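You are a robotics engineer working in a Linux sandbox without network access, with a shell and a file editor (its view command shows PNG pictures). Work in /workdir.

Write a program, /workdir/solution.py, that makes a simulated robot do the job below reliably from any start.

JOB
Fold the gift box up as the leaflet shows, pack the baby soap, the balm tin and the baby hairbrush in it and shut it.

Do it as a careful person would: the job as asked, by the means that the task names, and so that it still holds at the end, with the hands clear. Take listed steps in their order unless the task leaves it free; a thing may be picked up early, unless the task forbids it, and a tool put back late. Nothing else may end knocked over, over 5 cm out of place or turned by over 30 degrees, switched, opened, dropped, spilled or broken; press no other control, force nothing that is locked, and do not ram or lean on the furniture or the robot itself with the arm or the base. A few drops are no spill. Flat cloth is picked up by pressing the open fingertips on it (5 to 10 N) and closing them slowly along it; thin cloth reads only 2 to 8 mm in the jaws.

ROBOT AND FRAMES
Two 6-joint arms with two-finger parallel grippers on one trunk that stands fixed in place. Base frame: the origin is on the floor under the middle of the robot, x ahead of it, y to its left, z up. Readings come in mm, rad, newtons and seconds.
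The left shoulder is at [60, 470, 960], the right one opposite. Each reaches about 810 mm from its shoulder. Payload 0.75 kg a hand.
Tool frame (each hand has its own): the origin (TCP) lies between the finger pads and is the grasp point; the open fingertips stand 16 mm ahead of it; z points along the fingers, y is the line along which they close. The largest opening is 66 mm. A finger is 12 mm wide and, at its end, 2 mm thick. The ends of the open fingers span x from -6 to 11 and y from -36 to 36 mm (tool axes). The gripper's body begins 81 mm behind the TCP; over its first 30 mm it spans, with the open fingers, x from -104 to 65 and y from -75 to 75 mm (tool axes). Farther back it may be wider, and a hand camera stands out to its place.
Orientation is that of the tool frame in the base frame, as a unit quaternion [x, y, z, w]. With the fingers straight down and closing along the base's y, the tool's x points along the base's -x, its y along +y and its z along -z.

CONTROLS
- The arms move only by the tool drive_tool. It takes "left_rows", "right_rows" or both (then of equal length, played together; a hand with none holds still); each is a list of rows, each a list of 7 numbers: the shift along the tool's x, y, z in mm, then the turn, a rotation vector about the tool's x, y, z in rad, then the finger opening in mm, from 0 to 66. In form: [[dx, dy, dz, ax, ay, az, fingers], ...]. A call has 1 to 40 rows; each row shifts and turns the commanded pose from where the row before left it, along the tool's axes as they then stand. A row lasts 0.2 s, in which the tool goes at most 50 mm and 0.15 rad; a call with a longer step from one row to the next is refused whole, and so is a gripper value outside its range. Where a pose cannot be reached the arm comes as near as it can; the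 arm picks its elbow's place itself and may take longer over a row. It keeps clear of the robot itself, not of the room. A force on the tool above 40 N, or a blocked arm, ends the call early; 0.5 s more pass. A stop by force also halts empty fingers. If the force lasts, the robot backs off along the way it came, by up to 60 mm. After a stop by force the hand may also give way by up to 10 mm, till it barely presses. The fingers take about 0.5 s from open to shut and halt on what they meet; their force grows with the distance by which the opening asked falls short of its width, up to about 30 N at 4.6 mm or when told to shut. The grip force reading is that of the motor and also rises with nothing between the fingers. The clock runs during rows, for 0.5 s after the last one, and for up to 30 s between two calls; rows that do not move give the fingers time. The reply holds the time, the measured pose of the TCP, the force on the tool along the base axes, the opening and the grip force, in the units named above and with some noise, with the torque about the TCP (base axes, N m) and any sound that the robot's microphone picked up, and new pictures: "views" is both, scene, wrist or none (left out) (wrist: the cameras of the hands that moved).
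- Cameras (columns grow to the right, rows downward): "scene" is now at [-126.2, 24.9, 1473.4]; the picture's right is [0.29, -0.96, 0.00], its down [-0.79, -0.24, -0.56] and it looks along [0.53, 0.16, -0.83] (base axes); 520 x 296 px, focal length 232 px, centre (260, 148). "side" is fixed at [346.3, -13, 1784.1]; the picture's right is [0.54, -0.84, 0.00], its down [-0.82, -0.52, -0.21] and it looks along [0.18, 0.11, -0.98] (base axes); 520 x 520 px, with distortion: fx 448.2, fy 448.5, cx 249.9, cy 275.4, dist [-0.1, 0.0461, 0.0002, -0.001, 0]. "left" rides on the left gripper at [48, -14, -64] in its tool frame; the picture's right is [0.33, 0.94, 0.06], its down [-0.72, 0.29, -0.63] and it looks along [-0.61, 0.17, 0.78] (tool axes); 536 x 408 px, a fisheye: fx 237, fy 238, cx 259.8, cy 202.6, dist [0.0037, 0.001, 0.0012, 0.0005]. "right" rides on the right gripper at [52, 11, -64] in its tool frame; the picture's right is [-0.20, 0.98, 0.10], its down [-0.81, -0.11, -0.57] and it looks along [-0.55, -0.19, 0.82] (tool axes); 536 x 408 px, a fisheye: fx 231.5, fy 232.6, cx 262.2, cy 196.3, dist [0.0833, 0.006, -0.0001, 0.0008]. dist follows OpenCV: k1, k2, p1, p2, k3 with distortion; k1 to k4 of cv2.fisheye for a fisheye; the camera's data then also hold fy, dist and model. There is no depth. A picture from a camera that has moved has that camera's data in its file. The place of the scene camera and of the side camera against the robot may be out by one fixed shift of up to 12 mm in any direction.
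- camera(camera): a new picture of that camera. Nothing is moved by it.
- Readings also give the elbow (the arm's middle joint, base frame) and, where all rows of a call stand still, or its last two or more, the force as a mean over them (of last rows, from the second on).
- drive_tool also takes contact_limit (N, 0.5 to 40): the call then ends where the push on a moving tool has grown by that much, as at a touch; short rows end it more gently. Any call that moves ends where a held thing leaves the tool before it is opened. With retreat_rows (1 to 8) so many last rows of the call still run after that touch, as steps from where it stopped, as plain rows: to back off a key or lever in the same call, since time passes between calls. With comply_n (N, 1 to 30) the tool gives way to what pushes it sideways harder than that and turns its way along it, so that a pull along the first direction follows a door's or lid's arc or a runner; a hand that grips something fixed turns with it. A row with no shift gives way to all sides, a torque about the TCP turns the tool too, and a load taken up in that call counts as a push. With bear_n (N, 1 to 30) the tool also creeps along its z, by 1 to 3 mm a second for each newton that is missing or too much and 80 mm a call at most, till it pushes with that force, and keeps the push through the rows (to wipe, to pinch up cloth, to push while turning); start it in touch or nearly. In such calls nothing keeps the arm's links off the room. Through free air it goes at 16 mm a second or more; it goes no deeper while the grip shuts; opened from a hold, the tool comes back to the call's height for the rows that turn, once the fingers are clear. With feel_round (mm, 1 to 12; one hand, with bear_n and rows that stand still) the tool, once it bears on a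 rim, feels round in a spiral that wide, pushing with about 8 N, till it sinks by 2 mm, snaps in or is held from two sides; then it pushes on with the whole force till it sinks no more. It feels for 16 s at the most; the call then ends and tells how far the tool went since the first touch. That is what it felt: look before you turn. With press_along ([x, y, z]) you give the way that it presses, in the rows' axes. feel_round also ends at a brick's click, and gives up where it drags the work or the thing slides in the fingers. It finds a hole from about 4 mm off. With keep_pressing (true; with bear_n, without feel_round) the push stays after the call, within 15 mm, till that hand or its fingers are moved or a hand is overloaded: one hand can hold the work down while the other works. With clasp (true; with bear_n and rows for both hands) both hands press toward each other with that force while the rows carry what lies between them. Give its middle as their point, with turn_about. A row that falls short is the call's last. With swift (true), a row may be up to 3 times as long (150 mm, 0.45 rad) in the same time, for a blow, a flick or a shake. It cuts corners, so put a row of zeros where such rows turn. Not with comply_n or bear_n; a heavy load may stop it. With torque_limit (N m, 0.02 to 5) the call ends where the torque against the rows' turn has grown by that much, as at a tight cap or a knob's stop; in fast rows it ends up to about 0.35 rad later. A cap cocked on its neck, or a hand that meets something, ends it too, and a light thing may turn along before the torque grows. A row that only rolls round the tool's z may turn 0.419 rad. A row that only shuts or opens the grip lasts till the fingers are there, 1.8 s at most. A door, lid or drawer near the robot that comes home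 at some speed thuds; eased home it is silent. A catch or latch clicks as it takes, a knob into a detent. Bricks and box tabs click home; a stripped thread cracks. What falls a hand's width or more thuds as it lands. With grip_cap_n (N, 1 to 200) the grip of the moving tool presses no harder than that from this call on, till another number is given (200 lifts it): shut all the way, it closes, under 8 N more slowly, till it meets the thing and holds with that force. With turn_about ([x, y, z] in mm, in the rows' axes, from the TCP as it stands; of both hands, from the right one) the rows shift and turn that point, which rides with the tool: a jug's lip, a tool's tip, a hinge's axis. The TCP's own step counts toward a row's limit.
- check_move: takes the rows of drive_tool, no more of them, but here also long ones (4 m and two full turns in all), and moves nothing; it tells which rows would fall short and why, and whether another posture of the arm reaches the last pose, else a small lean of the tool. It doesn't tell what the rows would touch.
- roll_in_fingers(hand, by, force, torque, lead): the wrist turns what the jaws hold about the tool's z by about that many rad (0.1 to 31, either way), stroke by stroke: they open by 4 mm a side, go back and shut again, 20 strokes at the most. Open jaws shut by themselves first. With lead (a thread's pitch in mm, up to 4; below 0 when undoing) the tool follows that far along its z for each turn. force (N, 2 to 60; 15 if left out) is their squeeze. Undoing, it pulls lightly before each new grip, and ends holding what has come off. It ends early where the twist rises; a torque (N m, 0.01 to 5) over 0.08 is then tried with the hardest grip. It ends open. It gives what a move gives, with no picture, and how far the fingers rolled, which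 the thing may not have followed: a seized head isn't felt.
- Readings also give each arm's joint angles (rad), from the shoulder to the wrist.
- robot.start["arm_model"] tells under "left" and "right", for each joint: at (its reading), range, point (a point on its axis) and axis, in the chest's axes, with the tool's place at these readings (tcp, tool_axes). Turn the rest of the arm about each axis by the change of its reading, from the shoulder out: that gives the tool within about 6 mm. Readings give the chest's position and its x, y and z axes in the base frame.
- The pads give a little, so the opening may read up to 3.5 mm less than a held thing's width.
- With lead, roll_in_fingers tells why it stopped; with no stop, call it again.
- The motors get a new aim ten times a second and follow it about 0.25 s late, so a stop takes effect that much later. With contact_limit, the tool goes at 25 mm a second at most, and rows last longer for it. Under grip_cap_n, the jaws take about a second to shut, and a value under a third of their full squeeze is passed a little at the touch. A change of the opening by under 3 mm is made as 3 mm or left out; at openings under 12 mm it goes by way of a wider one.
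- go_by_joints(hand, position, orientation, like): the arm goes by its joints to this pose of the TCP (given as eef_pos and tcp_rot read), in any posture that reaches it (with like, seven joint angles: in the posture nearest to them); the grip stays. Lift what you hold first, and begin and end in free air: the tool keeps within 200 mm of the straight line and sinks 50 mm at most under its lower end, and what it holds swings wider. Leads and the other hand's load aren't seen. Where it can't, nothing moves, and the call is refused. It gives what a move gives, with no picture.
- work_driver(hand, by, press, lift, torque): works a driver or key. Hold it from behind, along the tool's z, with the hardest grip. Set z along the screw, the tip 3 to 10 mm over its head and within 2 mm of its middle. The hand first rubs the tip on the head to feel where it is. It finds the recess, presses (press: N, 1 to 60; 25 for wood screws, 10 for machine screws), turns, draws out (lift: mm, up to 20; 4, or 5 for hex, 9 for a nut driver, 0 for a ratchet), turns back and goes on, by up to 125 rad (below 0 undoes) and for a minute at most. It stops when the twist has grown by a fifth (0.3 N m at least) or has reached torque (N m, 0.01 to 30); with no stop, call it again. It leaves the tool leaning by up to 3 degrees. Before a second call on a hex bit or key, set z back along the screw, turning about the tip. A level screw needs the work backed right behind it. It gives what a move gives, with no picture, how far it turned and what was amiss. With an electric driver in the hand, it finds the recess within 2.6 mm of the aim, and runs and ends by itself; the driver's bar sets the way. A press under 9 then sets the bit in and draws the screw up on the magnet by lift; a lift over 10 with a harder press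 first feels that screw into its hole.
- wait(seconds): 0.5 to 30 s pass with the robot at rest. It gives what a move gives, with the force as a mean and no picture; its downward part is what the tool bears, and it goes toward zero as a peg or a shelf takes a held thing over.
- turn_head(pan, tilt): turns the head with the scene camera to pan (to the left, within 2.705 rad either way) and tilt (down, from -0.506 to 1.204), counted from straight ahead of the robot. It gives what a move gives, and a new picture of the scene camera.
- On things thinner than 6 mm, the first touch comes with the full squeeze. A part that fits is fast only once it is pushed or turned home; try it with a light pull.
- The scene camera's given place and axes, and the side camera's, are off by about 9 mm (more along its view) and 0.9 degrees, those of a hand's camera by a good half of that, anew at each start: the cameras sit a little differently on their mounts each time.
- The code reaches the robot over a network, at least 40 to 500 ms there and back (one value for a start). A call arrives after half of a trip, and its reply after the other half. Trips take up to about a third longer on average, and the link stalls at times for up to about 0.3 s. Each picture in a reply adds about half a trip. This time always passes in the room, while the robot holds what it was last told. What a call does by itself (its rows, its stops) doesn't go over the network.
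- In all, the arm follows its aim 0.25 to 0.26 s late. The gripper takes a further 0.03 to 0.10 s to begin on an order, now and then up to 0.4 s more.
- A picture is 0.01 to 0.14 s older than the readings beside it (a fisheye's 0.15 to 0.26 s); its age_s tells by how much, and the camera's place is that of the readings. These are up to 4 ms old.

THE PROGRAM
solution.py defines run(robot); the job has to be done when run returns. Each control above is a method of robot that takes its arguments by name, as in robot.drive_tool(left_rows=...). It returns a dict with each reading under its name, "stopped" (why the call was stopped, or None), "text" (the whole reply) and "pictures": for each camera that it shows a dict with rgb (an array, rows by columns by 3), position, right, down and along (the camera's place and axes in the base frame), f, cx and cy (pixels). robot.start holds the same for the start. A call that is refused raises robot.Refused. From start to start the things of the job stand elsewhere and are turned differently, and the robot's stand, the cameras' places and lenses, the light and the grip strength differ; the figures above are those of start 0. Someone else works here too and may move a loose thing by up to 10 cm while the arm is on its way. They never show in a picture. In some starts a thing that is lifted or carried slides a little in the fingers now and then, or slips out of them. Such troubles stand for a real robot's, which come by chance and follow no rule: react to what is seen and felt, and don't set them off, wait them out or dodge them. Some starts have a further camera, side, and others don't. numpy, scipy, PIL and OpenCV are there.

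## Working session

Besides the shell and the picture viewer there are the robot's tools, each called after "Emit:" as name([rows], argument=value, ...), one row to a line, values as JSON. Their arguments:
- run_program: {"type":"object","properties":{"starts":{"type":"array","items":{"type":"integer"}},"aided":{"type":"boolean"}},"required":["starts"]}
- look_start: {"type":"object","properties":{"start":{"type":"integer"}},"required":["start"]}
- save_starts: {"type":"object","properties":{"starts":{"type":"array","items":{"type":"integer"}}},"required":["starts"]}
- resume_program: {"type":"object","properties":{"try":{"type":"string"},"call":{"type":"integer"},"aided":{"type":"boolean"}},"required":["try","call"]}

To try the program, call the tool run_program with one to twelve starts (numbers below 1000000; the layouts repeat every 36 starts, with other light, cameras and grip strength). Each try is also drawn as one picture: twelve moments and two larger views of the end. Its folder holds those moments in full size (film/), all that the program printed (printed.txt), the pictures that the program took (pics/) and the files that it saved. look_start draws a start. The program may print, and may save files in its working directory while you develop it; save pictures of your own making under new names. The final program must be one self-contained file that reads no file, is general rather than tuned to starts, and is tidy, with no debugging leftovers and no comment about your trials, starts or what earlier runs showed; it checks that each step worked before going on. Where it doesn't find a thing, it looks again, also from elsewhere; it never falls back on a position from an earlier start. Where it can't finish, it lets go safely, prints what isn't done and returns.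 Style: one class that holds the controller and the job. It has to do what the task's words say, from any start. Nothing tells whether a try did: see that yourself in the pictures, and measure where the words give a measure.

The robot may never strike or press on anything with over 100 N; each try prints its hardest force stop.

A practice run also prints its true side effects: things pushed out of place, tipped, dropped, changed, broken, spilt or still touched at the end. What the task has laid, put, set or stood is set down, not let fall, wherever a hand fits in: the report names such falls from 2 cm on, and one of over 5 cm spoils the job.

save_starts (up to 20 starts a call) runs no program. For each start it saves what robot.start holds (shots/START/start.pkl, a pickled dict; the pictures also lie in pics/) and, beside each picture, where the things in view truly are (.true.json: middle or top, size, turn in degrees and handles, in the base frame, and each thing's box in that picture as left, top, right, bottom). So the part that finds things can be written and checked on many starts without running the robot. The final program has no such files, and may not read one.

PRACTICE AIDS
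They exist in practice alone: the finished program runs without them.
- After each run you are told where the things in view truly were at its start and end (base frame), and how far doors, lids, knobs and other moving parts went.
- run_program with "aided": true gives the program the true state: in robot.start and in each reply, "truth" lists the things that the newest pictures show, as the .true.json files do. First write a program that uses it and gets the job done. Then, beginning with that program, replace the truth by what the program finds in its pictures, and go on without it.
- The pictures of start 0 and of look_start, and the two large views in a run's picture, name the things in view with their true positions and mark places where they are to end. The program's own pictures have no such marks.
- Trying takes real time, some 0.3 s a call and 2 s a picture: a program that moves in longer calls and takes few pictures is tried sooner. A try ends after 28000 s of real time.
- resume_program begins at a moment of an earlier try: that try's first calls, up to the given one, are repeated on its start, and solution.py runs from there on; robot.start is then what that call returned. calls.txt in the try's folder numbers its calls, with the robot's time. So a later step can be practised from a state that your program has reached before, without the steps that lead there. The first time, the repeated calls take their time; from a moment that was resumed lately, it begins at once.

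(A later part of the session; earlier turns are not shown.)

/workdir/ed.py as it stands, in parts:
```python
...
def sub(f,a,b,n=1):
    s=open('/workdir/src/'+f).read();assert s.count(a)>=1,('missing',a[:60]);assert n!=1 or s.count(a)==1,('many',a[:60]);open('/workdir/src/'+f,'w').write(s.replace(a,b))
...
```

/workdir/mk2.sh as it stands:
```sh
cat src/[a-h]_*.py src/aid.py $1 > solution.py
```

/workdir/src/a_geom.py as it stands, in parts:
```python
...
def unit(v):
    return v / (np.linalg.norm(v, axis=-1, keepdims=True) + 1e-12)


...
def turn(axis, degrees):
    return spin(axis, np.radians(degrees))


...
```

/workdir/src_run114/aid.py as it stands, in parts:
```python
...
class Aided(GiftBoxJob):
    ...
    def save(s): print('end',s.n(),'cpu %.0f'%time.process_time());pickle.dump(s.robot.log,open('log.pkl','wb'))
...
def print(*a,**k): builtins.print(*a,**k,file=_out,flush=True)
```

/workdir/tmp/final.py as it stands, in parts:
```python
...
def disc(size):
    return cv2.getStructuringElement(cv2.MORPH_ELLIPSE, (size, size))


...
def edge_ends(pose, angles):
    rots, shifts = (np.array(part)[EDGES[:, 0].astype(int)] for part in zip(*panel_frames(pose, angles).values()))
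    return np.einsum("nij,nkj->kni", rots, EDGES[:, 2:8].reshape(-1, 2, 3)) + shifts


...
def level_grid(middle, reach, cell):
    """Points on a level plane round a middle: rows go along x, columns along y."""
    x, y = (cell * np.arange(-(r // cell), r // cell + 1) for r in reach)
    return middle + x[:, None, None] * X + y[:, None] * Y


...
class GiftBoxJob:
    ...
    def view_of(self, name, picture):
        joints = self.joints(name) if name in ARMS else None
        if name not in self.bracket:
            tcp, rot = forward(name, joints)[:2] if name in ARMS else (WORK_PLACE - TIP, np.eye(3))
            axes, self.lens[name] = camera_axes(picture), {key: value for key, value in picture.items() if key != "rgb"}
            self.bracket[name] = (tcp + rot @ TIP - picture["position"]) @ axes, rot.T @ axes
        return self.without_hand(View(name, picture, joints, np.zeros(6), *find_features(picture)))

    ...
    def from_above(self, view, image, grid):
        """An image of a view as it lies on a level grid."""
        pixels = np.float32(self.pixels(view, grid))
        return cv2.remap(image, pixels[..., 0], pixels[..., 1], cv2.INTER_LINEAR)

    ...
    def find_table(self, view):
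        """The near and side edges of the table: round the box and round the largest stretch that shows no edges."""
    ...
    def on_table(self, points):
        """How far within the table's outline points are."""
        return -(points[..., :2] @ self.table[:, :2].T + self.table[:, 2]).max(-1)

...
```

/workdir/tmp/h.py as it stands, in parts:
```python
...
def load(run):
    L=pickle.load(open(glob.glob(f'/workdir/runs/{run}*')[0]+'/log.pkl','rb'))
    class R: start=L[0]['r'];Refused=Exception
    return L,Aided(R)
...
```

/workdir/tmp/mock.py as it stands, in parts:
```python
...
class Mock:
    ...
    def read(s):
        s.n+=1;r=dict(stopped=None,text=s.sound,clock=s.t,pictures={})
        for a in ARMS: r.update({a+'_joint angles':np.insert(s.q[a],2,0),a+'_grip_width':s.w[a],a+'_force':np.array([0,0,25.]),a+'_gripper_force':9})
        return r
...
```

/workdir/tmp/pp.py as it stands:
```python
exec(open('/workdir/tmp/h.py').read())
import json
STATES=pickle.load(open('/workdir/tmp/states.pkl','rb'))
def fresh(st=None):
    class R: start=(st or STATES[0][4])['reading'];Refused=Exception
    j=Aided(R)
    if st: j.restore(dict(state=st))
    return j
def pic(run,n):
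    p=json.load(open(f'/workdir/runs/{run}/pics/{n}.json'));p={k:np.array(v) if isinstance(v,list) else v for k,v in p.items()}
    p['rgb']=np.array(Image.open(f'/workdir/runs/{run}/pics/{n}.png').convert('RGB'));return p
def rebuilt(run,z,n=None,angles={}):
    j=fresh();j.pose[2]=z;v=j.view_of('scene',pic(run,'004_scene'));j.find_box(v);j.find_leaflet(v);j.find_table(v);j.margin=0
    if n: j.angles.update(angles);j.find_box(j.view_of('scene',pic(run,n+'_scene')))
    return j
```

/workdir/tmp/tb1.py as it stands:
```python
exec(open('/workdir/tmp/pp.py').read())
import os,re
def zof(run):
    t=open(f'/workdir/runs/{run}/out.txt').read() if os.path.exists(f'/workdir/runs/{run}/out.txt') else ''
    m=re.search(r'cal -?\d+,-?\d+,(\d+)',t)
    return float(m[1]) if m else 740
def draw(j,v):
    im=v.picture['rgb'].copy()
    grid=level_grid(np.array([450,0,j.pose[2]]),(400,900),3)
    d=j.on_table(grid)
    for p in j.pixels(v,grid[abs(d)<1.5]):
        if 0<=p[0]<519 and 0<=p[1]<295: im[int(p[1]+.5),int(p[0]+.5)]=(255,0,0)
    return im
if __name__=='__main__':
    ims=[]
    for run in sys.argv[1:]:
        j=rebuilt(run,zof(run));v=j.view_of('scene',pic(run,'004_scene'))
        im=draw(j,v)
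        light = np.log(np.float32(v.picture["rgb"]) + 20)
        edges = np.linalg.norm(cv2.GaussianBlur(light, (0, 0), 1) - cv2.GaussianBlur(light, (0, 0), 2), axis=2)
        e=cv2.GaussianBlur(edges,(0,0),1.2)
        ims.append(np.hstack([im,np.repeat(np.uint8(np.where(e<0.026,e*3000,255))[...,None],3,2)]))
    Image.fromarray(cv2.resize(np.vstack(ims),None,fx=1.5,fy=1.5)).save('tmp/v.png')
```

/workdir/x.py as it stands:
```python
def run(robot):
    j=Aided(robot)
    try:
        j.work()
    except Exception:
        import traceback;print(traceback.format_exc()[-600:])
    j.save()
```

View /workdir/tmp/v.png

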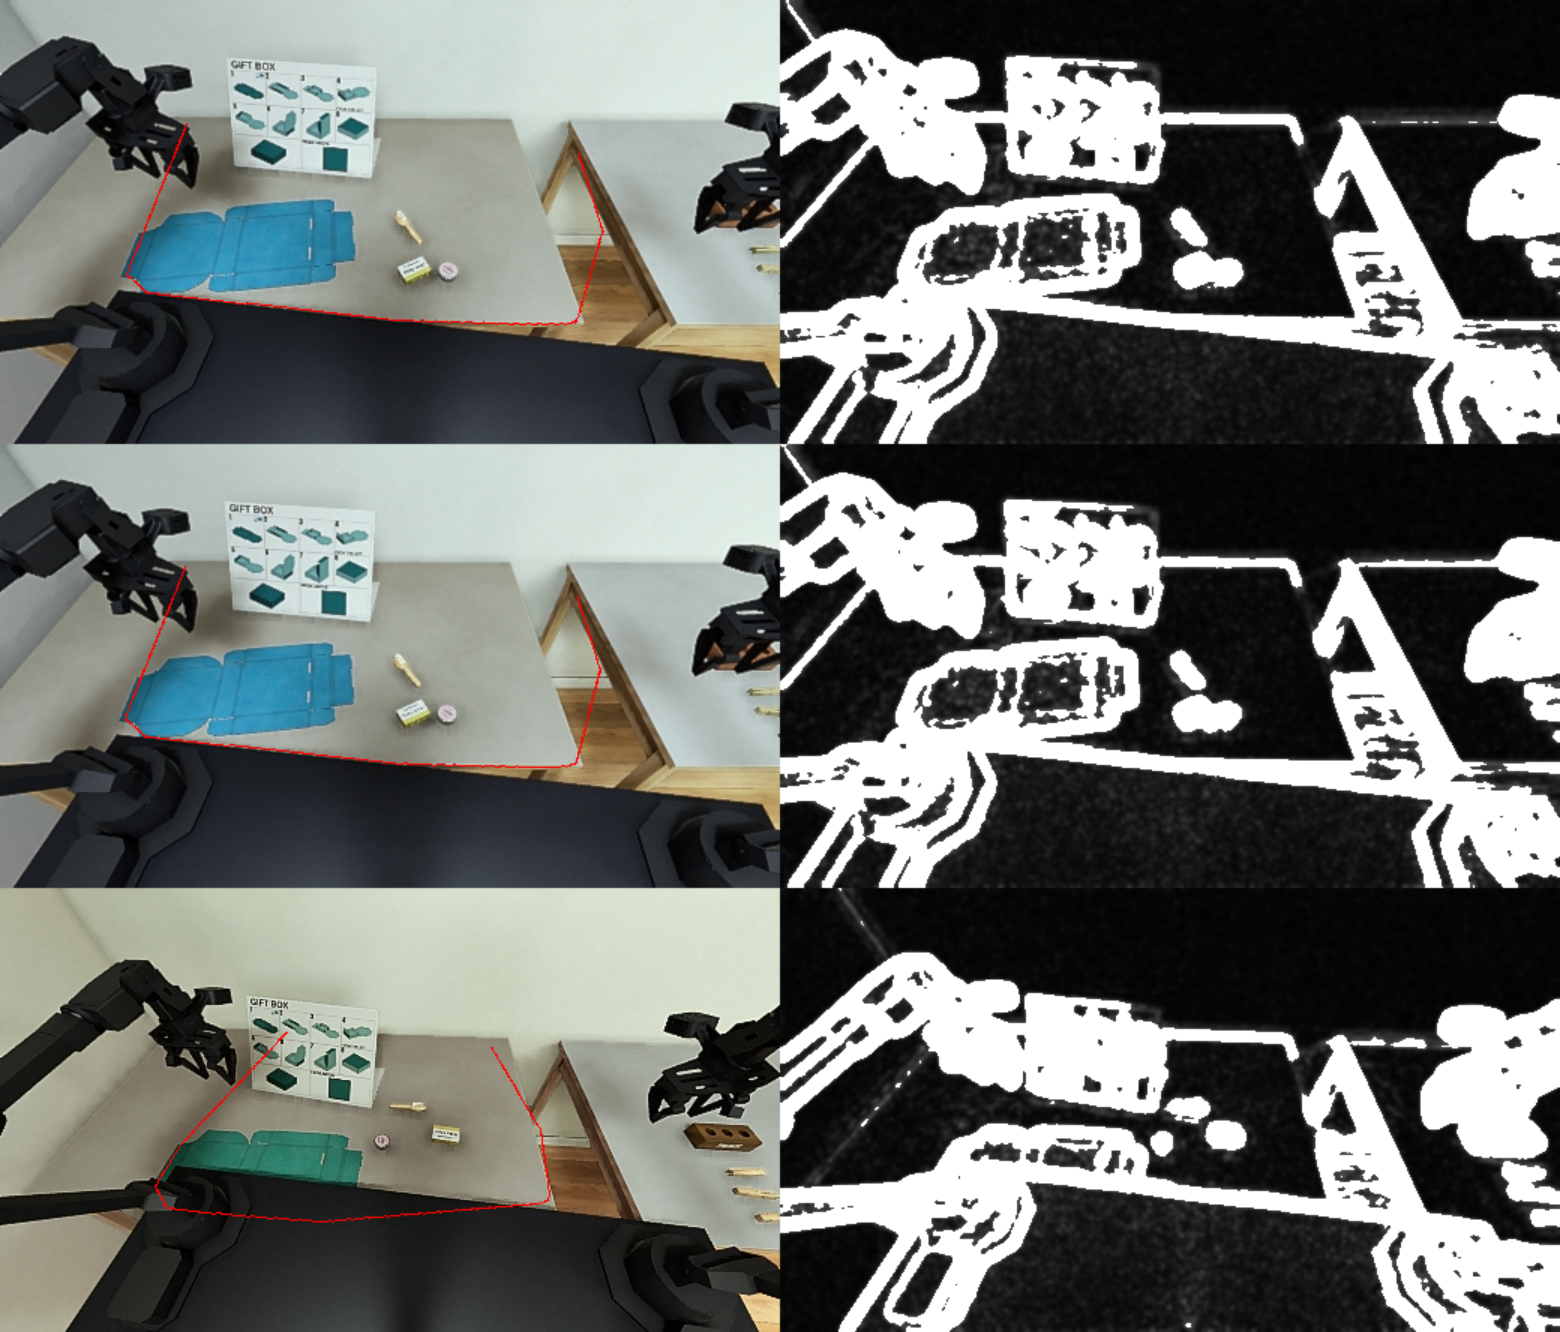

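```bash
cd /workdir; export OMP_NUM_THREADS=1; cat > tmp/tb2.py <<'E'
exec(open('/workdir/tmp/tb1.py').read().split("if __name__")[0])
runs=sorted(r for r in os.listdir('runs') if r[:3].isdigit() and int(r[:3])>=97 and os.path.exists(f'runs/{r}/pics/004_scene.png') and os.path.exists(f'runs/{r}/pics/002_scene.png'))
out={}
for run in runs:
    try:
        j=rebuilt(run,zof(run))
        out[run]=(j.pose.copy(),j.leaflet)
    except Exception as e: print(run,e)
pickle.dump(out,open('tmp/tables.pkl','wb'))
print(len(out),sorted({int(r.split('start')[1])%36 for r in out}))
E
time python tmp/tb2.py; cat src/b_pix.py
```

```text
99 [0, 1, 2, 3, 4, 5, 6, 7, 8, 9, 10, 11, 12, 13, 14, 15, 16, 17, 18, 19, 20, 21, 22, 23, 24, 25, 26, 27, 28, 29, 30, 31, 32, 33, 34, 35]


# A picture with its own small error of pose and what was found in it: rims of dark things (pixel and outward
# normal), the dots on the card's cut edges, and for each pixel how much it speaks for card.
View = namedtuple("View", "name picture joints nudge rims dots card")


def to_pixels(picture, d):
    """Pixels of directions given in the camera's axes."""
    side = np.linalg.norm(d[..., :2], axis=-1, keepdims=True) + 1e-9
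    if picture.get("model") == "fisheye":
        angle = np.arctan2(side, d[..., 2:])
        radius = angle * np.polyval([*picture["dist"][::-1], 1], np.minimum(angle, 1.6) ** 2)
    else:
        radius = side / np.maximum(d[..., 2:], 0.1 * side)
    return d[..., :2] * radius / side * [picture["f"], picture.get("fy", picture["f"])] + [picture["cx"], picture["cy"]]


def to_rays(picture, pixels):
    """Directions, in the camera's axes, of pixels."""
    flat = (pixels - [picture["cx"], picture["cy"]]) / [picture["f"], picture.get("fy", picture["f"])]
    angles = np.linspace(0, 1.46, 600)
    radii = (to_pixels(picture, np.c_[np.sin(angles), 0 * angles, np.cos(angles)])[:, 0] - picture["cx"]) / picture["f"]
    angle = np.interp(np.linalg.norm(flat, axis=-1, keepdims=True), radii, angles)
    return np.concatenate([unit(flat) * np.sin(angle), np.cos(angle)], -1)


def camera_axes(picture):
    return Rotation.from_matrix(np.c_[picture["right"], picture["down"], picture["along"]]).as_matrix()


def sample(image, pixels, outside=0):
    return map_coordinates(image, [pixels[..., 1], pixels[..., 0]], order=0, cval=outside)


def disc(size):
    return cv2.getStructuringElement(cv2.MORPH_ELLIPSE, (size, size))


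def find_rims(dark, light):
    """Where a mask ends against something lighter, to a fraction of a pixel, with the outward normals."""
    rims = [np.zeros((0, 4))]
    for contour in cv2.findContours(dark, cv2.RETR_LIST, cv2.CHAIN_APPROX_NONE)[0]:
        if len(contour) >= 30:
            points = contour[:, 0].astype(float)
            along = unit(np.roll(points, -4, 0) - np.roll(points, 4, 0))
            rims.append(np.c_[points, -along[:, 1], along[:, 0]][::3])
    rims, steps = np.vstack(rims), np.arange(-4, 5.1, 0.5)
    across = rims[:, None, :2] + steps[:, None] * rims[:, None, 2:]
    profile = map_coordinates(light, [across[..., 1], across[..., 0]], order=1)
    rise = np.maximum(profile[:, 2:] - profile[:, :-2], 0)
    weight = np.maximum(rise - 0.6 * rise.max(1, keepdims=True), 0) + 1e-9
    offset = weight @ steps[1:-1] / weight.sum(1)
    rims[:, :2] += offset[:, None] * rims[:, 2:]
    return rims[(profile[:, -4:].min(1) > 1.5 * profile[:, :3].mean(1) + 28) & (abs(offset) < 3)]


def find_features(picture):
    rgb = cv2.GaussianBlur(picture["rgb"].astype(np.float32), (0, 0), 0.7)
    red, green, blue = np.moveaxis(rgb, 2, 0)
    close_up = picture.get("model") == "fisheye"
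    plain = cv2.morphologyEx(red, cv2.MORPH_OPEN, disc(7 if close_up else 1))
    teal = (green - red) / (green + red + 20) > 0.17
    dark = teal | (plain < np.maximum(22, 0.38 * cv2.dilate(plain, disc(11))))
    dark = cv2.morphologyEx(dark.astype(np.uint8), cv2.MORPH_OPEN, disc(3))
    brown = cv2.morphologyEx(cv2.GaussianBlur(red - 0.35 * green, (0, 0), 0.8), cv2.MORPH_TOPHAT, disc(9))
    dots = (brown == cv2.dilate(brown, np.ones((1, 5)))) | (brown == cv2.dilate(brown, np.ones((5, 1))))
    dots &= (brown > np.maximum(12, 0.55 * cv2.dilate(brown, disc(5)))) & close_up
    dots &= cv2.morphologyEx(dark, cv2.MORPH_CLOSE, disc(11)) > 0
    dots &= (cv2.dilate(teal.astype(np.uint8), disc(25)) > 0) & (np.indices(red.shape).sum(0) % 2 == 0)
    card = np.where(dark, np.where(teal, 1.0, 0.0), np.clip((25 - plain) / 30, -1, 0)).astype(np.float32)
    rims = find_rims(dark, plain)
    shadow = close_up & (sample(2 * red - green - blue, rims[:, :2] - 4 * rims[:, 2:]) > 6)
    return rims[~shadow], np.argwhere(dots)[:, ::-1].astype(float), card


def card_edges():
    """The edges of each panel's two faces and of its middle layer: panel, layer, both ends, and whether it is dotted."""
    edges = []
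    for (index, panel), layer in product(enumerate(PANELS.values()), (-1, 1, 0)):
        for a, b in zip(panel.outline, np.roll(panel.outline, -1, 0)):
            dotted = not layer and abs(a[0] + b[0]) > 200 and abs(a[1] - b[1]) > abs(a[0] - b[0])
            edges.append((index, layer, *a, layer * CARD / 2, *b, layer * CARD / 2, dotted))
    return np.array(edges)


EDGES = card_edges()
EDGE_STEPS = np.ceil(np.linalg.norm(EDGES[:, 5:8] - EDGES[:, 2:5], axis=1) / 8).astype(int)
STEP_EDGE = np.repeat(np.arange(len(EDGES)), EDGE_STEPS)
STEP_SHARE = np.concatenate([np.arange(count) / count for count in EDGE_STEPS])[:, None]
LOOPS = np.split(np.arange(len(STEP_EDGE)), np.flatnonzero(np.diff(EDGES[STEP_EDGE, 1])) + 1)
NEXT_STEP = np.concatenate([np.roll(loop, -1) for loop in LOOPS])
TWIN_STEP = np.concatenate([LOOPS[i + (1, -1, 0)[i % 3]] for i in range(len(LOOPS))])      # on the other face


def edge_ends(pose, angles):
    rots, shifts = (np.array(part)[EDGES[:, 0].astype(int)] for part in zip(*panel_frames(pose, angles).values()))
    return np.einsum("nij,nkj->kni", rots, EDGES[:, 2:8].reshape(-1, 2, 3)) + shifts


def edge_points(ends):
    return ends[0, STEP_EDGE] * (1 - STEP_SHARE) + ends[1, STEP_EDGE] * STEP_SHARE


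def draw_card(picture, place, axes, ends):
    """The pixels that the card covers, and its edges as short pieces between pixels."""
    pixels = to_pixels(picture, (edge_points(ends) - place) @ axes)
    cover, fixed = np.zeros(picture["rgb"].shape[:2], np.uint8), np.round(16 * pixels).astype(np.int32)
    for loop in LOOPS:
        cv2.fillPoly(cover, [fixed[loop]], 1, shift=4)
    return cover, np.stack([pixels, pixels[NEXT_STEP]], 1)


def pair_up(points, normals, pieces, outward, gate):
    """For the points that lie within a gate of a piece that faces their way: their numbers and the pieces'."""
    if not len(points) or not len(pieces):
        return np.zeros(0, int), np.zeros(0, int)
    tree = cKDTree(np.c_[pieces.mean(1), (gate + 8) * outward])
    near = tree.query(np.c_[points, (gate + 8) * normals], range(1, min(4, len(pieces)) + 1))[1]
    along, off = pieces[near, 1] - pieces[near, 0], points[:, None] - pieces[near, 0]
    off -= along * np.clip((off * along).sum(-1) / ((along ** 2).sum(-1) + 1e-9), 0, 1)[..., None]
    gap = np.hypot(np.linalg.norm(off, axis=-1), 1.5 * gate * np.linalg.norm(normals[:, None] - outward[near], axis=-1))
    kept = np.flatnonzero(gap.min(1) < gate)
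    return kept, near[kept, gap[kept].argmin(1)]


def match_card(view, place, axes, ends, gate):
    """The rays of the rims and dots that lie near an edge of the card as it is believed to be, and those edges."""
    cover, pieces = draw_card(view.picture, place, axes, ends)
    outward = unit(pieces[:, 1] - pieces[:, 0]) @ [[0, 1], [-1, 0]]
    beside = pieces.mean(1) + np.array([1.5, 4, -1.5, -4])[:, None, None] * outward
    ahead, behind = sample(cover, beside, 1).reshape(2, 2, -1).any(1)
    outward[ahead] *= -1
    outer, dotted = np.flatnonzero((ahead != behind) & (EDGES[STEP_EDGE, 1] != 0)), np.flatnonzero(EDGES[STEP_EDGE, 8])
    outer = outer[((pieces[outer] - pieces[TWIN_STEP[outer]]).mean(1) * outward[outer]).sum(1) >= 0]
    rims, at_rims = pair_up(view.rims[:, :2], view.rims[:, 2:], pieces[outer], outward[outer], gate)
    dots, at_dots = pair_up(view.dots, 0 * view.dots, pieces[dotted], 0 * outward[dotted], gate)
    rays = to_rays(view.picture, np.vstack([view.rims[rims, :2], view.dots[dots]]))
    return rays, STEP_EDGE[np.r_[outer[at_rims], dotted[at_dots]]]


def off_edges(view, place, axes, ends, rays):
    """By how many pixels rays pass the edges with these ends."""
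    return view.picture["f"] * (unit(np.cross(ends[0] - place, ends[1] - place)) @ axes * rays).sum(1)


def finger_outline(picture, place, axes):
    """Points along the outline of the open fingers' ends, in the tool frame, and their outward normals in a picture."""
    points, normals = [], []
    for side in (1, -1):
        corners = np.array([(x + slope * back, side * (33 + y + flare * back), 16 - back) for (x, slope), (y, flare), back
                            in product(((-1.3, -0.349), (8.4, 0.209)), ((0, 0.08), (1.56, 0.416)), (0, 35))])
        seen = (corners - place) @ axes
        hull = corners[cv2.convexHull(np.float32(seen[:, :2] / seen[:, 2:]), returnPoints=False).ravel()]
        for a, b in zip(hull, np.roll(hull, -1, 0)):
            if max(a[2], b[2]) > 0:
                line = np.linspace(a, b, int(np.linalg.norm(b - a)) + 2)
                points.append((line[1:] + line[:-1]) / 2)
                normals.append(unit(np.diff(to_pixels(picture, (line - place) @ axes), axis=0)) @ [[0, -1], [1, 0]])
    return np.vstack(points), np.vstack(normals)


SLOTS = np.array([(side * x, -84.3, 0) for side in (-1, 1) for x in range(29, 67, 3)])
NUDGE = (0.5, 0.5, 0.5, 0.002, 0.002, 0.002)
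# How a hinge, or a chain of hinges, may stand after it was worked on.
CHAIN = ("front wall", "wall top", "inner wall")
ROLLED = dict.fromkeys(CHAIN, 90.0)
TRAY = dict.fromkeys((*CHAIN, *FRONT, *EARS), 90.0)
GUESSES = {name: [{name: angle} for angle in np.arange(-60.0 if "ear" in name else 0.0, 121, 2.5)] for name in PANELS}
GUESSES["front wall"] = [ROLLED] + [
    dict(zip(CHAIN, (front, share * bend, (1 - share) * bend))) for front, bend, share
    in product(np.arange(0.0, 77, 4), range(0, 161, 8), (0.05, 0.3, 0.55)) if bend > 150 * share - 8]
GUESSES["wall top"] = [ROLLED] + [
    dict(zip(CHAIN, sprung)) for sprung in product(np.arange(36.0, 61, 4), (35.0, 50.0), (60.0, 75.0))]
GUESSES["back wall"] = [
    {"back wall": back, "lid": lid} for back, lid in product(np.arange(0.0, 91, 2.5), np.arange(0.0, 97, 6))]
GUESSES["floor"] = [
    {"floor": angle * up, "back wall": angle * (1 - up)} for angle, up in product(np.arange(0.0, 56, 1.5), (0, 1))]
ROUGH_GUESSES = {
    **{(name,): [{"floor": 34.0, "back wall": 0.0}] + [{"floor": 0.0, "back wall": back} for back in (15.0, 32.0)]
       for name in ("floor", "left wing", "right wing", "flap")},
    ("front wall",): [ROLLED, dict(zip(CHAIN, (45.0, 1.0, 23.0))), dict(zip(CHAIN, (55.0, 40.0, 70.0)))],
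    ("back wall",): [{"back wall": float(back), "lid": float(lid)} for back, lid in (
        (12, 0), (25, 0), (38, 0), (50, 0), (50, 20), (50, 40), (65, 50), (80, 60), (85, 75), (89, 92))],
}


def level_grid(middle, reach, cell):
    """Points on a level plane round a middle: rows go along x, columns along y."""
    x, y = (cell * np.arange(-(r // cell), r // cell + 1) for r in reach)
    return middle + x[:, None, None] * X + y[:, None] * Y


# The loose things: length, width and height, and their looks as level layers from the table up. A layer is
# round or square, with its middle, half its length and width, and its tints against the table.
SIZES = {"soap": (77, 49, 22), "tin": (53, 53, 21), "brush": (122, 34, 20)}
GRIP_WIDTH, GRIP_HEIGHT = {"tin": 52, "soap": 48, "brush": 18}, {"tin": 10, "soap": 10, "brush": 5}
PACKING_ORDER = ("brush", "soap", "tin")
LOOKS = {
    "soap": [(3, 0, 0, 0, 56, 43, -0.06, 0, 0, 0), (4, 0, 0, 0, 45, 32, -0.14, 0, 0, 0.4),
             *[(30, 0, 0, z, 35.5, 22.7, -0.2, 0.05, 0.35, 1) for z in (0, 7, 14)],
             (30, 0, 0, 22, 35.5, 22.7, 0.1, 0.03, 0.4, 1), (30, 0, 6, 22, 35.5, 16.7, 0.27, -0.04, -0.12, 1)],
    "tin": [(2, 0, 0, 0, 42, 42, -0.06, 0, 0, 0), (2, 0, 0, 0, 32, 32, -0.12, 0, 0, 0.4),
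            *[(2, 0, 0, z, 24.5, 24.5, -0.2, 0, -0.03, 1) for z in (0, 7, 14, 21)],
            (2, 0, 0, 21, 22.5, 22.5, 0.17, 0.1, -0.1, 1)],
    "brush": [(3, -3, 0, 0, 85, 34, -0.04, 0, 0, 0), (4, -26, 0, 0, 41, 17, -0.15, 0, 0, 0.4),
              (2, 32, 0, 0, 31, 24, -0.13, 0, 0, 0.4), (5, -26, 0, 7, 38, 8, 0.13, 0.06, 0.13, 1),
              (2, 32, 0, 7, 25, 16, 0.05, 0.06, 0.13, 1), (8, 31, 0, 18, 16, 8, 0.13, -0.01, -0.04, 1)],
}


def headings(name, step):
    return np.arange(0, 360, 360 if name == "tin" else step)


def tints(rgb):
    """For each pixel how light, pink, yellow and rich in edges it is."""
    light = np.log(np.float32(rgb) + 15)
    edges = np.linalg.norm(cv2.GaussianBlur(light, (0, 0), 0.7) - cv2.GaussianBlur(light, (0, 0), 1.4), axis=2)
    red, green, blue = np.moveaxis(cv2.GaussianBlur(light, (0, 0), 0.8), -1, 0)
    return np.dstack([(red + green + blue) / 3, red - green, (red + green) / 2 - blue,
                      np.clip(cv2.GaussianBlur(edges, (0, 0), 1) / 0.06, 0, 1)])


def draw_thing(name, heading, slant, cell):
    """The tints of a thing as seen along a slant on a level grid at the height of its top, and where they count."""
    grid = level_grid(SIZES[name][2] * Z, [SIZES[name][0] / 2 + 32] * 2, cell / 2)
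    image = np.zeros((*grid.shape[:2], 4), np.float32)
    for power, x, y, z, length, width, *tint in LOOKS[name]:
        local = (grid + slant * (SIZES[name][2] - z)) @ turn(Z, heading) - [x, y, 0]
        image[abs(local[..., 0] / length) ** power + abs(local[..., 1] / width) ** power < 1] = tint
    return cv2.GaussianBlur(image, (0, 0), 2)[::2, ::2], np.float32(image[::2, ::2].any(2))


def edge_field(image, faint):
    """For each pixel a vector at twice the angle of its edge, of unit length where that is neither faint nor tangled."""
    down, right = np.gradient(image, axis=(0, 1))
    parts = np.stack([right ** 2 - down ** 2, 2 * right * down, right ** 2 + down ** 2], 2).sum(3)
    parts = cv2.GaussianBlur(parts, (0, 0), 0.7)
    return parts[..., :2] / (parts[..., 2:] + faint ** 2)


def correlate(image, drawn):
    return sum(cv2.filter2D(image[..., k], -1, drawn[..., k], borderType=cv2.BORDER_CONSTANT) for k in range(image.shape[2]))


def outline_match(field, body):
    """For every place in an edge field, how well it follows a body's outline. Parallel lines count for nothing."""
    outline = edge_field(body, 1)
    weight = np.linalg.norm(outline, axis=2, keepdims=True)
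    balanced = outline - weight * outline.sum((0, 1)) / weight.sum()
    return correlate(field, balanced) / (unit(outline) * balanced).sum()


def likeness(image, drawn, near):
    """For every place in an image of some channels, its correlation with a drawn thing."""
    near = near / near.sum()
    image, drawn = image - image.mean((0, 1)), drawn - np.einsum("ij,ijk", near, drawn)
    spread = cv2.filter2D((image ** 2).sum(2), -1, near) - (np.atleast_3d(cv2.filter2D(image, -1, near)) ** 2).sum(2)
    own = (near * (drawn ** 2).sum(2)).sum()
    return correlate(image, drawn * near[..., None]) / np.sqrt(own * (abs(spread) + 0.1 * own))


# The rounds of a search: from how far aside it looks, and the likeness that it asks for.
SEARCH_PASSES = ((ZERO, 0.51), (50 * Y - 70 * X, 0.47), (20 * X - 60 * Y, 0.42))
EYE_TO_TIP = np.array([-46.0, 0, 80])
RING = turn(Z, np.arange(0, 360, 30)) @ X


real	0m45.655s
user	0m45.128s
sys	0m0.192s
```

```bash
cd /workdir; export OMP_NUM_THREADS=1; cat > tmp/tb3.py <<'E'
exec(open('/workdir/tmp/tb1.py').read().split("if __name__")[0])
T=pickle.load(open('tmp/tables.pkl','rb'))
def setup(run):
    j=fresh();j.pose=T[run][0].copy();j.leaflet=T[run][1];v=j.view_of('scene',pic(run,'004_scene'));j.find_table(v);return j,v
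if __name__=='__main__':
    by={}
    for run in T: by[int(run.split('start')[1])%36]=run
    ims=[]
    for k in sorted(by):
        j,v=setup(by[k]);im=draw(j,v)[40:260,230:490].copy()
        cv2.putText(im,f'{k} {by[k][:3]}_{by[k][9:]}',(2,12),0,0.4,(255,0,0));ims.append(im)
    Image.fromarray(np.vstack([np.hstack(ims[i:i+6]) for i in range(0,36,6)])).save('tmp/v.png')
E
time python tmp/tb3.py
```

```text
real	0m3.220s
user	0m3.074s
sys	0m0.155s
```

View /workdir/tmp/v.png

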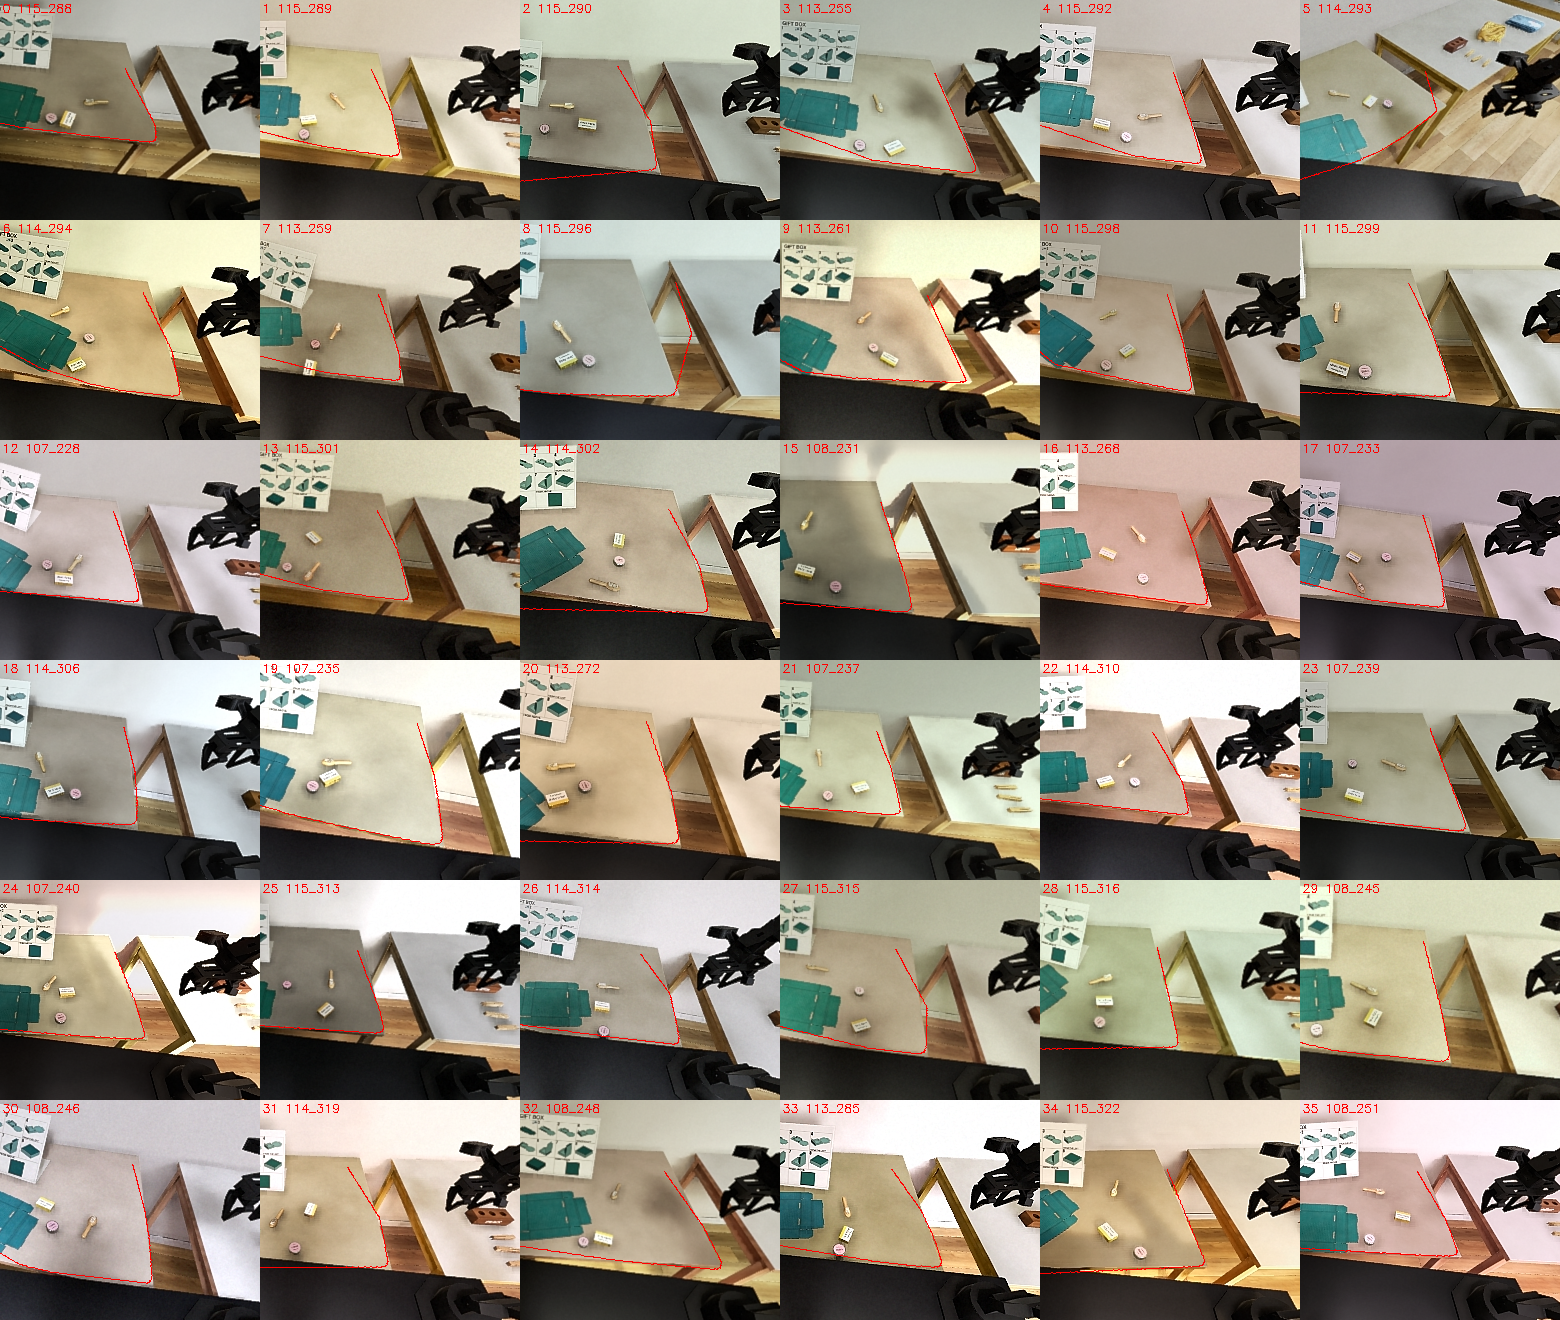

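```bash
cd /workdir; export OMP_NUM_THREADS=1; cat > tmp/tb4.py <<'E'
exec(open('/workdir/tmp/tb3.py').read().split("if __name__=='__main__':\n    by")[0])
def ft(self,view,E,D):
        light = np.log(np.float32(view.picture["rgb"]) + 20)
        edges = np.linalg.norm(cv2.GaussianBlur(light, (0, 0), 1) - cv2.GaussianBlur(light, (0, 0), 2), axis=2)
        grid = level_grid(np.array([400, 0, self.pose[2]]), (180, 620), 4)
        calm = np.uint8(self.from_above(view, cv2.GaussianBlur(edges, (0, 0), 1.2) + (view.card >= 0), grid) < 0.026)
        _, parts = cv2.connectedComponents(cv2.erode(calm, disc(E), borderValue=0))
        largest = np.bincount(parts[(parts > 0) & (abs(grid[..., 1]) < 400)]).argmax()
        card = edge_ends(self.pose, self.angles)[0]
        bare = grid[cv2.dilate(np.uint8(parts == largest), disc(D)) > 0]
        sides = ConvexHull(np.vstack([bare, card - 15 * unit(card - self.pose[:3])])[:, :2]).equations
        self.table = sides[sides[:, 0] < 0.35]
        return (parts==largest).sum()
res=[]
for run in T:
    j,v=setup(run);g=level_grid(np.array([440,-200,j.pose[2]]),(200,300),4)
    a0=(j.on_table(g)>0);r=[]
    for E in (11,21,27,33):
        try: n=ft(j,v,E,E+8)
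        except ValueError: r.append(None);continue
        a=j.on_table(g)>0;r.append((int(n),int((a0&~a).sum()*16/100),int((a&~a0).sum()*16/100)))
    res.append((run,r))
    if max(x[1] if x else 999 for x in r)>45: print(run,int(run.split('start')[1])%36,r)
E
time python tmp/tb4.py
```

```text
097_start108 0 [(2121, 0, 0), (1191, 28, 0), (742, 26, 0), (370, 55, 0)]
097_start75 3 [(5861, 0, 0), (4069, 122, 0), (3172, 125, 0), (2360, 133, 0)]
097_start79 7 [(4953, 0, 0), (3315, 81, 0), (2615, 107, 0), (2000, 124, 0)]
097_start81 9 [(7743, 0, 0), (4965, 0, 0), (715, 845, 0), (2120, 1, 0)]
098_start75 3 [(5814, 0, 0), (4043, 117, 0), (3151, 123, 0), (2344, 138, 0)]
098_start79 7 [(4953, 0, 0), (3315, 81, 0), (2615, 107, 0), (2000, 124, 0)]
098_start81 9 [(7729, 0, 0), (4941, 0, 0), (675, 892, 0), (2128, 1, 0)]
099_start109 1 [(4422, 0, 0), (2854, 55, 0), (2035, 64, 0), (1394, 105, 0)]
099_start113 5 [(2972, 0, 0), (1001, 64, 0), (504, 85, 0), (140, 336, 0)]
099_start121 13 [(5456, 0, 0), (3346, 134, 0), (2642, 141, 0), (2025, 172, 0)]
102_start148 4 [(4295, 0, 0), (2165, 18, 0), (852, 26, 14), (449, 134, 0)]
102_start149 5 [(2684, 0, 0), (880, 48, 0), (376, 86, 0), (44, 445, 0)]
102_start157 13 [(5553, 0, 0), (3691, 99, 0), (2626, 105, 0), (1997, 134, 0)]
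102_start172 28 [(3643, 0, 0), (2414, 30, 0), (1802, 37, 0), (1278, 61, 0)]
103_start180 0 [(2459, 0, 0), (1303, 25, 0), (844, 17, 0), (460, 52, 0)]
103_start188 8 [(5146, 0, 0), (2639, 26, 0), (1978, 38, 0), (1413, 47, 0)]
103_start195 15 [(5353, 0, 0), (3828, 31, 0), (3035, 29, 0), (2326, 53, 0)]
103_start207 27 [(3550, 0, 0), (2178, 40, 0), (1569, 41, 0), (1090, 72, 0)]
103_start213 33 [(5339, 0, 0), (3700, 24, 0), (2953, 41, 0), (2317, 96, 0)]
107_start216 0 [(2689, 0, 0), (1202, 35, 0), (735, 33, 0), (343, 63, 0)]
107_start220 4 [(4133, 0, 0), (1531, 35, 0), (973, 42, 0), (545, 117, 0)]
107_start221 5 [(3096, 0, 0), (1108, 61, 0), (619, 88, 0), (232, 302, 0)]
107_start234 18 [(3883, 0, 0), (2433, 23, 0), (1720, 29, 0), (1100, 55, 0)]
107_start235 19 [(5562, 0, 0), (3884, 28, 0), (3109, 29, 0), (2415, 56, 0)]
107_start237 21 [(4035, 0, 0), (1768, 12, 0), (873, 357, 5), (317, 775, 0)]
107_start238 22 [(3467, 0, 0), (1577, 40, 0), (1018, 39, 0), (558, 71, 0)]
108_start244 28 [(3839, 0, 0), (2372, 314, 0), (1749, 305, 0), (1206, 341, 0)]
108_start245 29 [(4122, 0, 0), (2117, 23, 0), (1519, 18, 0), (1026, 49, 0)]
108_start246 30 [(5323, 0, 0), (2661, 29, 0), (1739, 20, 0), (948, 54, 0)]
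113_start253 1 [(4290, 0, 0), (2769, 37, 0), (2047, 26, 0), (1467, 62, 0)]
113_start255 3 [(5344, 0, 0), (3613, 116, 0), (2743, 120, 0), (1960, 129, 0)]
113_start263 11 [(6191, 0, 0), (4566, 102, 0), (3728, 64, 0), (2970, 124, 0)]
113_start265 13 [(5073, 0, 0), (3312, 59, 0), (2371, 72, 0), (1774, 97, 0)]
113_start268 16 [(5025, 0, 0), (2988, 11, 0), (1984, 24, 0), (1183, 55, 0)]
113_start279 27 [(3568, 0, 0), (2181, 34, 0), (1584, 24, 0), (1101, 50, 0)]
114_start293 5 [(2733, 0, 0), (842, 64, 0), (369, 92, 0), (80, 306, 0)]
114_start296 8 [(5913, 0, 0), (2898, 277, 0), (2173, 280, 0), (1556, 309, 0)]
114_start306 18 [(3991, 0, 0), (2364, 40, 0), (1664, 40, 0), (1053, 72, 0)]
114_start315 27 [(3619, 0, 0), (2234, 43, 0), (1623, 53, 0), (1137, 72, 0)]
115_start292 4 [(4103, 0, 0), (1470, 38, 0), (916, 44, 0), (515, 124, 0)]
115_start296 8 [(5982, 0, 0), (2910, 247, 0), (2182, 259, 0), (1565, 300, 0)]
115_start315 27 [(3647, 0, 0), (2263, 44, 0), (1659, 48, 0), (1167, 70, 0)]
115_start316 28 [(3437, 0, 0), (2271, 22, 0), (1690, 23, 0), (1188, 53, 0)]
real	0m7.349s
user	0m7.271s
sys	0m0.199s
```

```bash
cd /workdir; export OMP_NUM_THREADS=1; cat > tmp/e1.py <<'E'
import sys;sys.path.insert(0,'/workdir')
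from ed import *
sub('d_see','''        self.table = sides[sides[:, 0] < 0.35]
''','''        self.table = np.vstack([sides[sides[:, 0] < 0.35], right_edge(grid, parts == largest) - [0, 0, 36]])
''')
sub('b_pix','''

# The loose things: length''','''

def right_edge(grid, region):
    """The line that bounds a region of a level grid on the right. Near rows count most: far ones may merge with a wall."""
    rim = grid[np.arange(len(grid)), region.argmax(1)][region.any(1)]
    normals = turn(Z, np.arange(-40, 41)) @ -Y
    out = normals @ rim.T
    votes = np.exp(-((out[:, :, None] - out[:, None]) / 4) ** 2) @ np.linspace(1, 0.2, len(rim))
    way, row = np.unravel_index(votes.argmax(), votes.shape)
    return np.r_[normals[way, :2], -out[way, row]]


# The loose things: length''')
E
cat ed.py; python tmp/e1.py; sh mk2.sh x.py; cat > tmp/tb5.py <<'E'
exec(open('/workdir/tmp/tb3.py').read().split("if __name__=='__main__':\n    by")[0])
res=[]
for run in T:
    j,v=setup(run);g=level_grid(np.array([440,-200,j.pose[2]]),(200,300),4)
    a=j.on_table(g)>0;full=j.table;j.table=full[:-1];a0=j.on_table(g)>0;j.table=full
    k=int(run.split('start')[1])%36
    res.append((int((a0&~a).sum()*.16),k,run,round(np.degrees(np.arcsin(full[-1,0]))),round(-(full[-1,2]+400*full[-1,0])/full[-1,1]),draw(j,v)[40:260,230:490].copy()))
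for k in range(36): print(k,[(r[0],r[3],r[4]) for r in res if r[1]==k])
res.sort(key=lambda r:-r[0]);ims=[]
for r in res[:18]:
    im=r[-1];cv2.putText(im,f'{r[1]} {r[2]} {r[0]}',(2,12),0,0.4,(255,0,0));ims.append(im)
Image.fromarray(np.vstack([np.hstack(ims[i:i+6]) for i in range(0,18,6)])).save('tmp/v.png')
E
python tmp/tb5.py; grep -n "def crowding" -A5 src/*.py
```

```text
import re
def sub(f,a,b,n=1):
    s=open('/workdir/src/'+f).read();assert s.count(a)>=1,('missing',a[:60]);assert n!=1 or s.count(a)==1,('many',a[:60]);open('/workdir/src/'+f,'w').write(s.replace(a,b))
def put(f,name,text):
    """replace def/assignment `name` (method or top level) by text"""
    s=open('/workdir/src/'+f).read();m=re.search(r'^( *)(def %s\(|%s = )'%(name,name),s,re.M);assert m,name
    k=len(m[1]);e=re.search(r'^ {0,%d}[^ \n})\]]'%k,s[m.end():],re.M);i=s.index('\n',m.end())+1
    e=re.search(r'^ {0,%d}[^ \n})\]]'%k,s[i:],re.M);end=i+e.start() if e else len(s)
    old=s[m.start():end];tail=old[len(old.rstrip('\n')):]
    open('/workdir/src/'+f,'w').write(s[:m.start()]+(text.strip('\n')+tail if text else '')+s[end:])
0 [(0, -82, 316), (0, -82, 318), (0, -45, -448), (1, -88, -76), (0, -82, 366), (0, -63, -480), (0, -63, -480)]
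1 [(2, -87, 1655), (4, 0, -448), (1, -88, 2284)]
2 [(0, -87, -6049), (0, -45, -464), (0, -87, -5837), (0, -63, -664), (0, -45, -504), (0, -87, -5352)]
3 [(0, -63, -928), (0, -63, -928), (0, 0, -612)]
4 [(0, -63, -728), (0, -89, 5768), (0, -45, -616)]
5 [(0, -65, -431), (14, 0, -484), (20, 0, -468), (0, -65, -425)]
6 [(0, -67, 320), (0, -66, 304), (0, -65, 280)]
7 [(0, -6, -611), (0, -6, -611), (0, -45, -556)]
8 [(0, -76, -820), (0, -84, -1832), (0, -45, -468), (0, -45, -468)]
9 [(0, -67, 477), (0, -67, 477), (0, -68, 499)]
10 [(0, -57, 302), (0, -57, 332), (0, -56, 306)]
11 [(2, 18, -380), (5, 14, -382), (15, -5, -354), (0, -29, 706)]
12 [(0, -65, 633), (0, -45, -540)]
13 [(0, -63, -612), (0, -45, -548), (0, -45, -524), (0, -89, 4252), (6, 9, -460)]
14 [(0, -45, -656), (0, -45, -656), (0, -45, -660), (0, -45, -660)]
15 [(0, -45, -452), (0, -63, -612), (0, -63, -580)]
16 [(0, -45, -636), (0, -63, -720)]
17 [(0, -79, 841)]
18 [(0, -13, -388), (0, -86, 2376)]
19 [(0, -74, 485)]
20 [(0, -50, 528), (0, -49, 535)]
21 [(0, -68, 584)]
22 [(0, 0, -508), (0, -45, -556)]
23 [(19, 3, -464)]
24 [(0, -76, -936)]
25 [(0, -45, -440), (3, -2, -305), (0, -45, -428), (0, -45, -432)]
26 [(0, -8, -533), (0, 16, -584)]
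27 [(0, -14, -426), (4, 0, -404), (21, 9, -446), (0, -45, -540)]
28 [(0, -45, -504), (0, -45, -504), (0, -45, -496)]
29 [(1, 0, -348)]
30 [(0, -67, 475)]
31 [(0, -82, 1908), (0, -80, 1720), (0, -82, 1881), (0, -82, 1919)]
32 [(0, -34, -688)]
33 [(0, -63, -764), (6, 18, -488)]
34 [(0, -63, -652), (0, -63, -660), (0, -76, -940)]
35 [(0, -63, -684)]
src/a_geom.py:236:def crowding(room):
src/a_geom.py-237-    """The cost of having only so much room."""
src/a_geom.py-238-    return np.where(room > 3, (np.maximum(30 - room, 0) / 8) ** 2, np.inf)
src/a_geom.py-239-
src/a_geom.py-240-
src/a_geom.py-241-def digging(rot):Traceback (most recent call last):
  File "/workdir/tmp/e1.py", line 3, in <module>
    sub('d_see','''        self.table = sides[sides[:, 0] < 0.35]
    ~~~^^^^^^^^^^^^^^^^^^^^^^^^^^^^^^^^^^^^^^^^^^^^^^^^^^^^^^^^^^
    ''','''        self.table = np.vstack([sides[sides[:, 0] < 0.35], right_edge(grid, parts == largest) - [0, 0, 36]])
    ^^^^^^^^^^^^^^^^^^^^^^^^^^^^^^^^^^^^^^^^^^^^^^^^^^^^^^^^^^^^^^^^^^^^^^^^^^^^^^^^^^^^^^^^^^^^^^^^^^^^^^^^^^^^^^^^^^^
    ''')
    ^^^^
  File "/workdir/ed.py", line 3, in sub
    s=open('/workdir/src/'+f).read();assert s.count(a)>=1,('missing',a[:60]);assert n!=1 or s.count(a)==1,('many',a[:60]);open('/workdir/src/'+f,'w').write(s.replace(a,b))
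      ~~~~^^^^^^^^^^^^^^^^^^^
FileNotFoundError: [Errno 2] No such file or directory: '/workdir/src/d_see'
```

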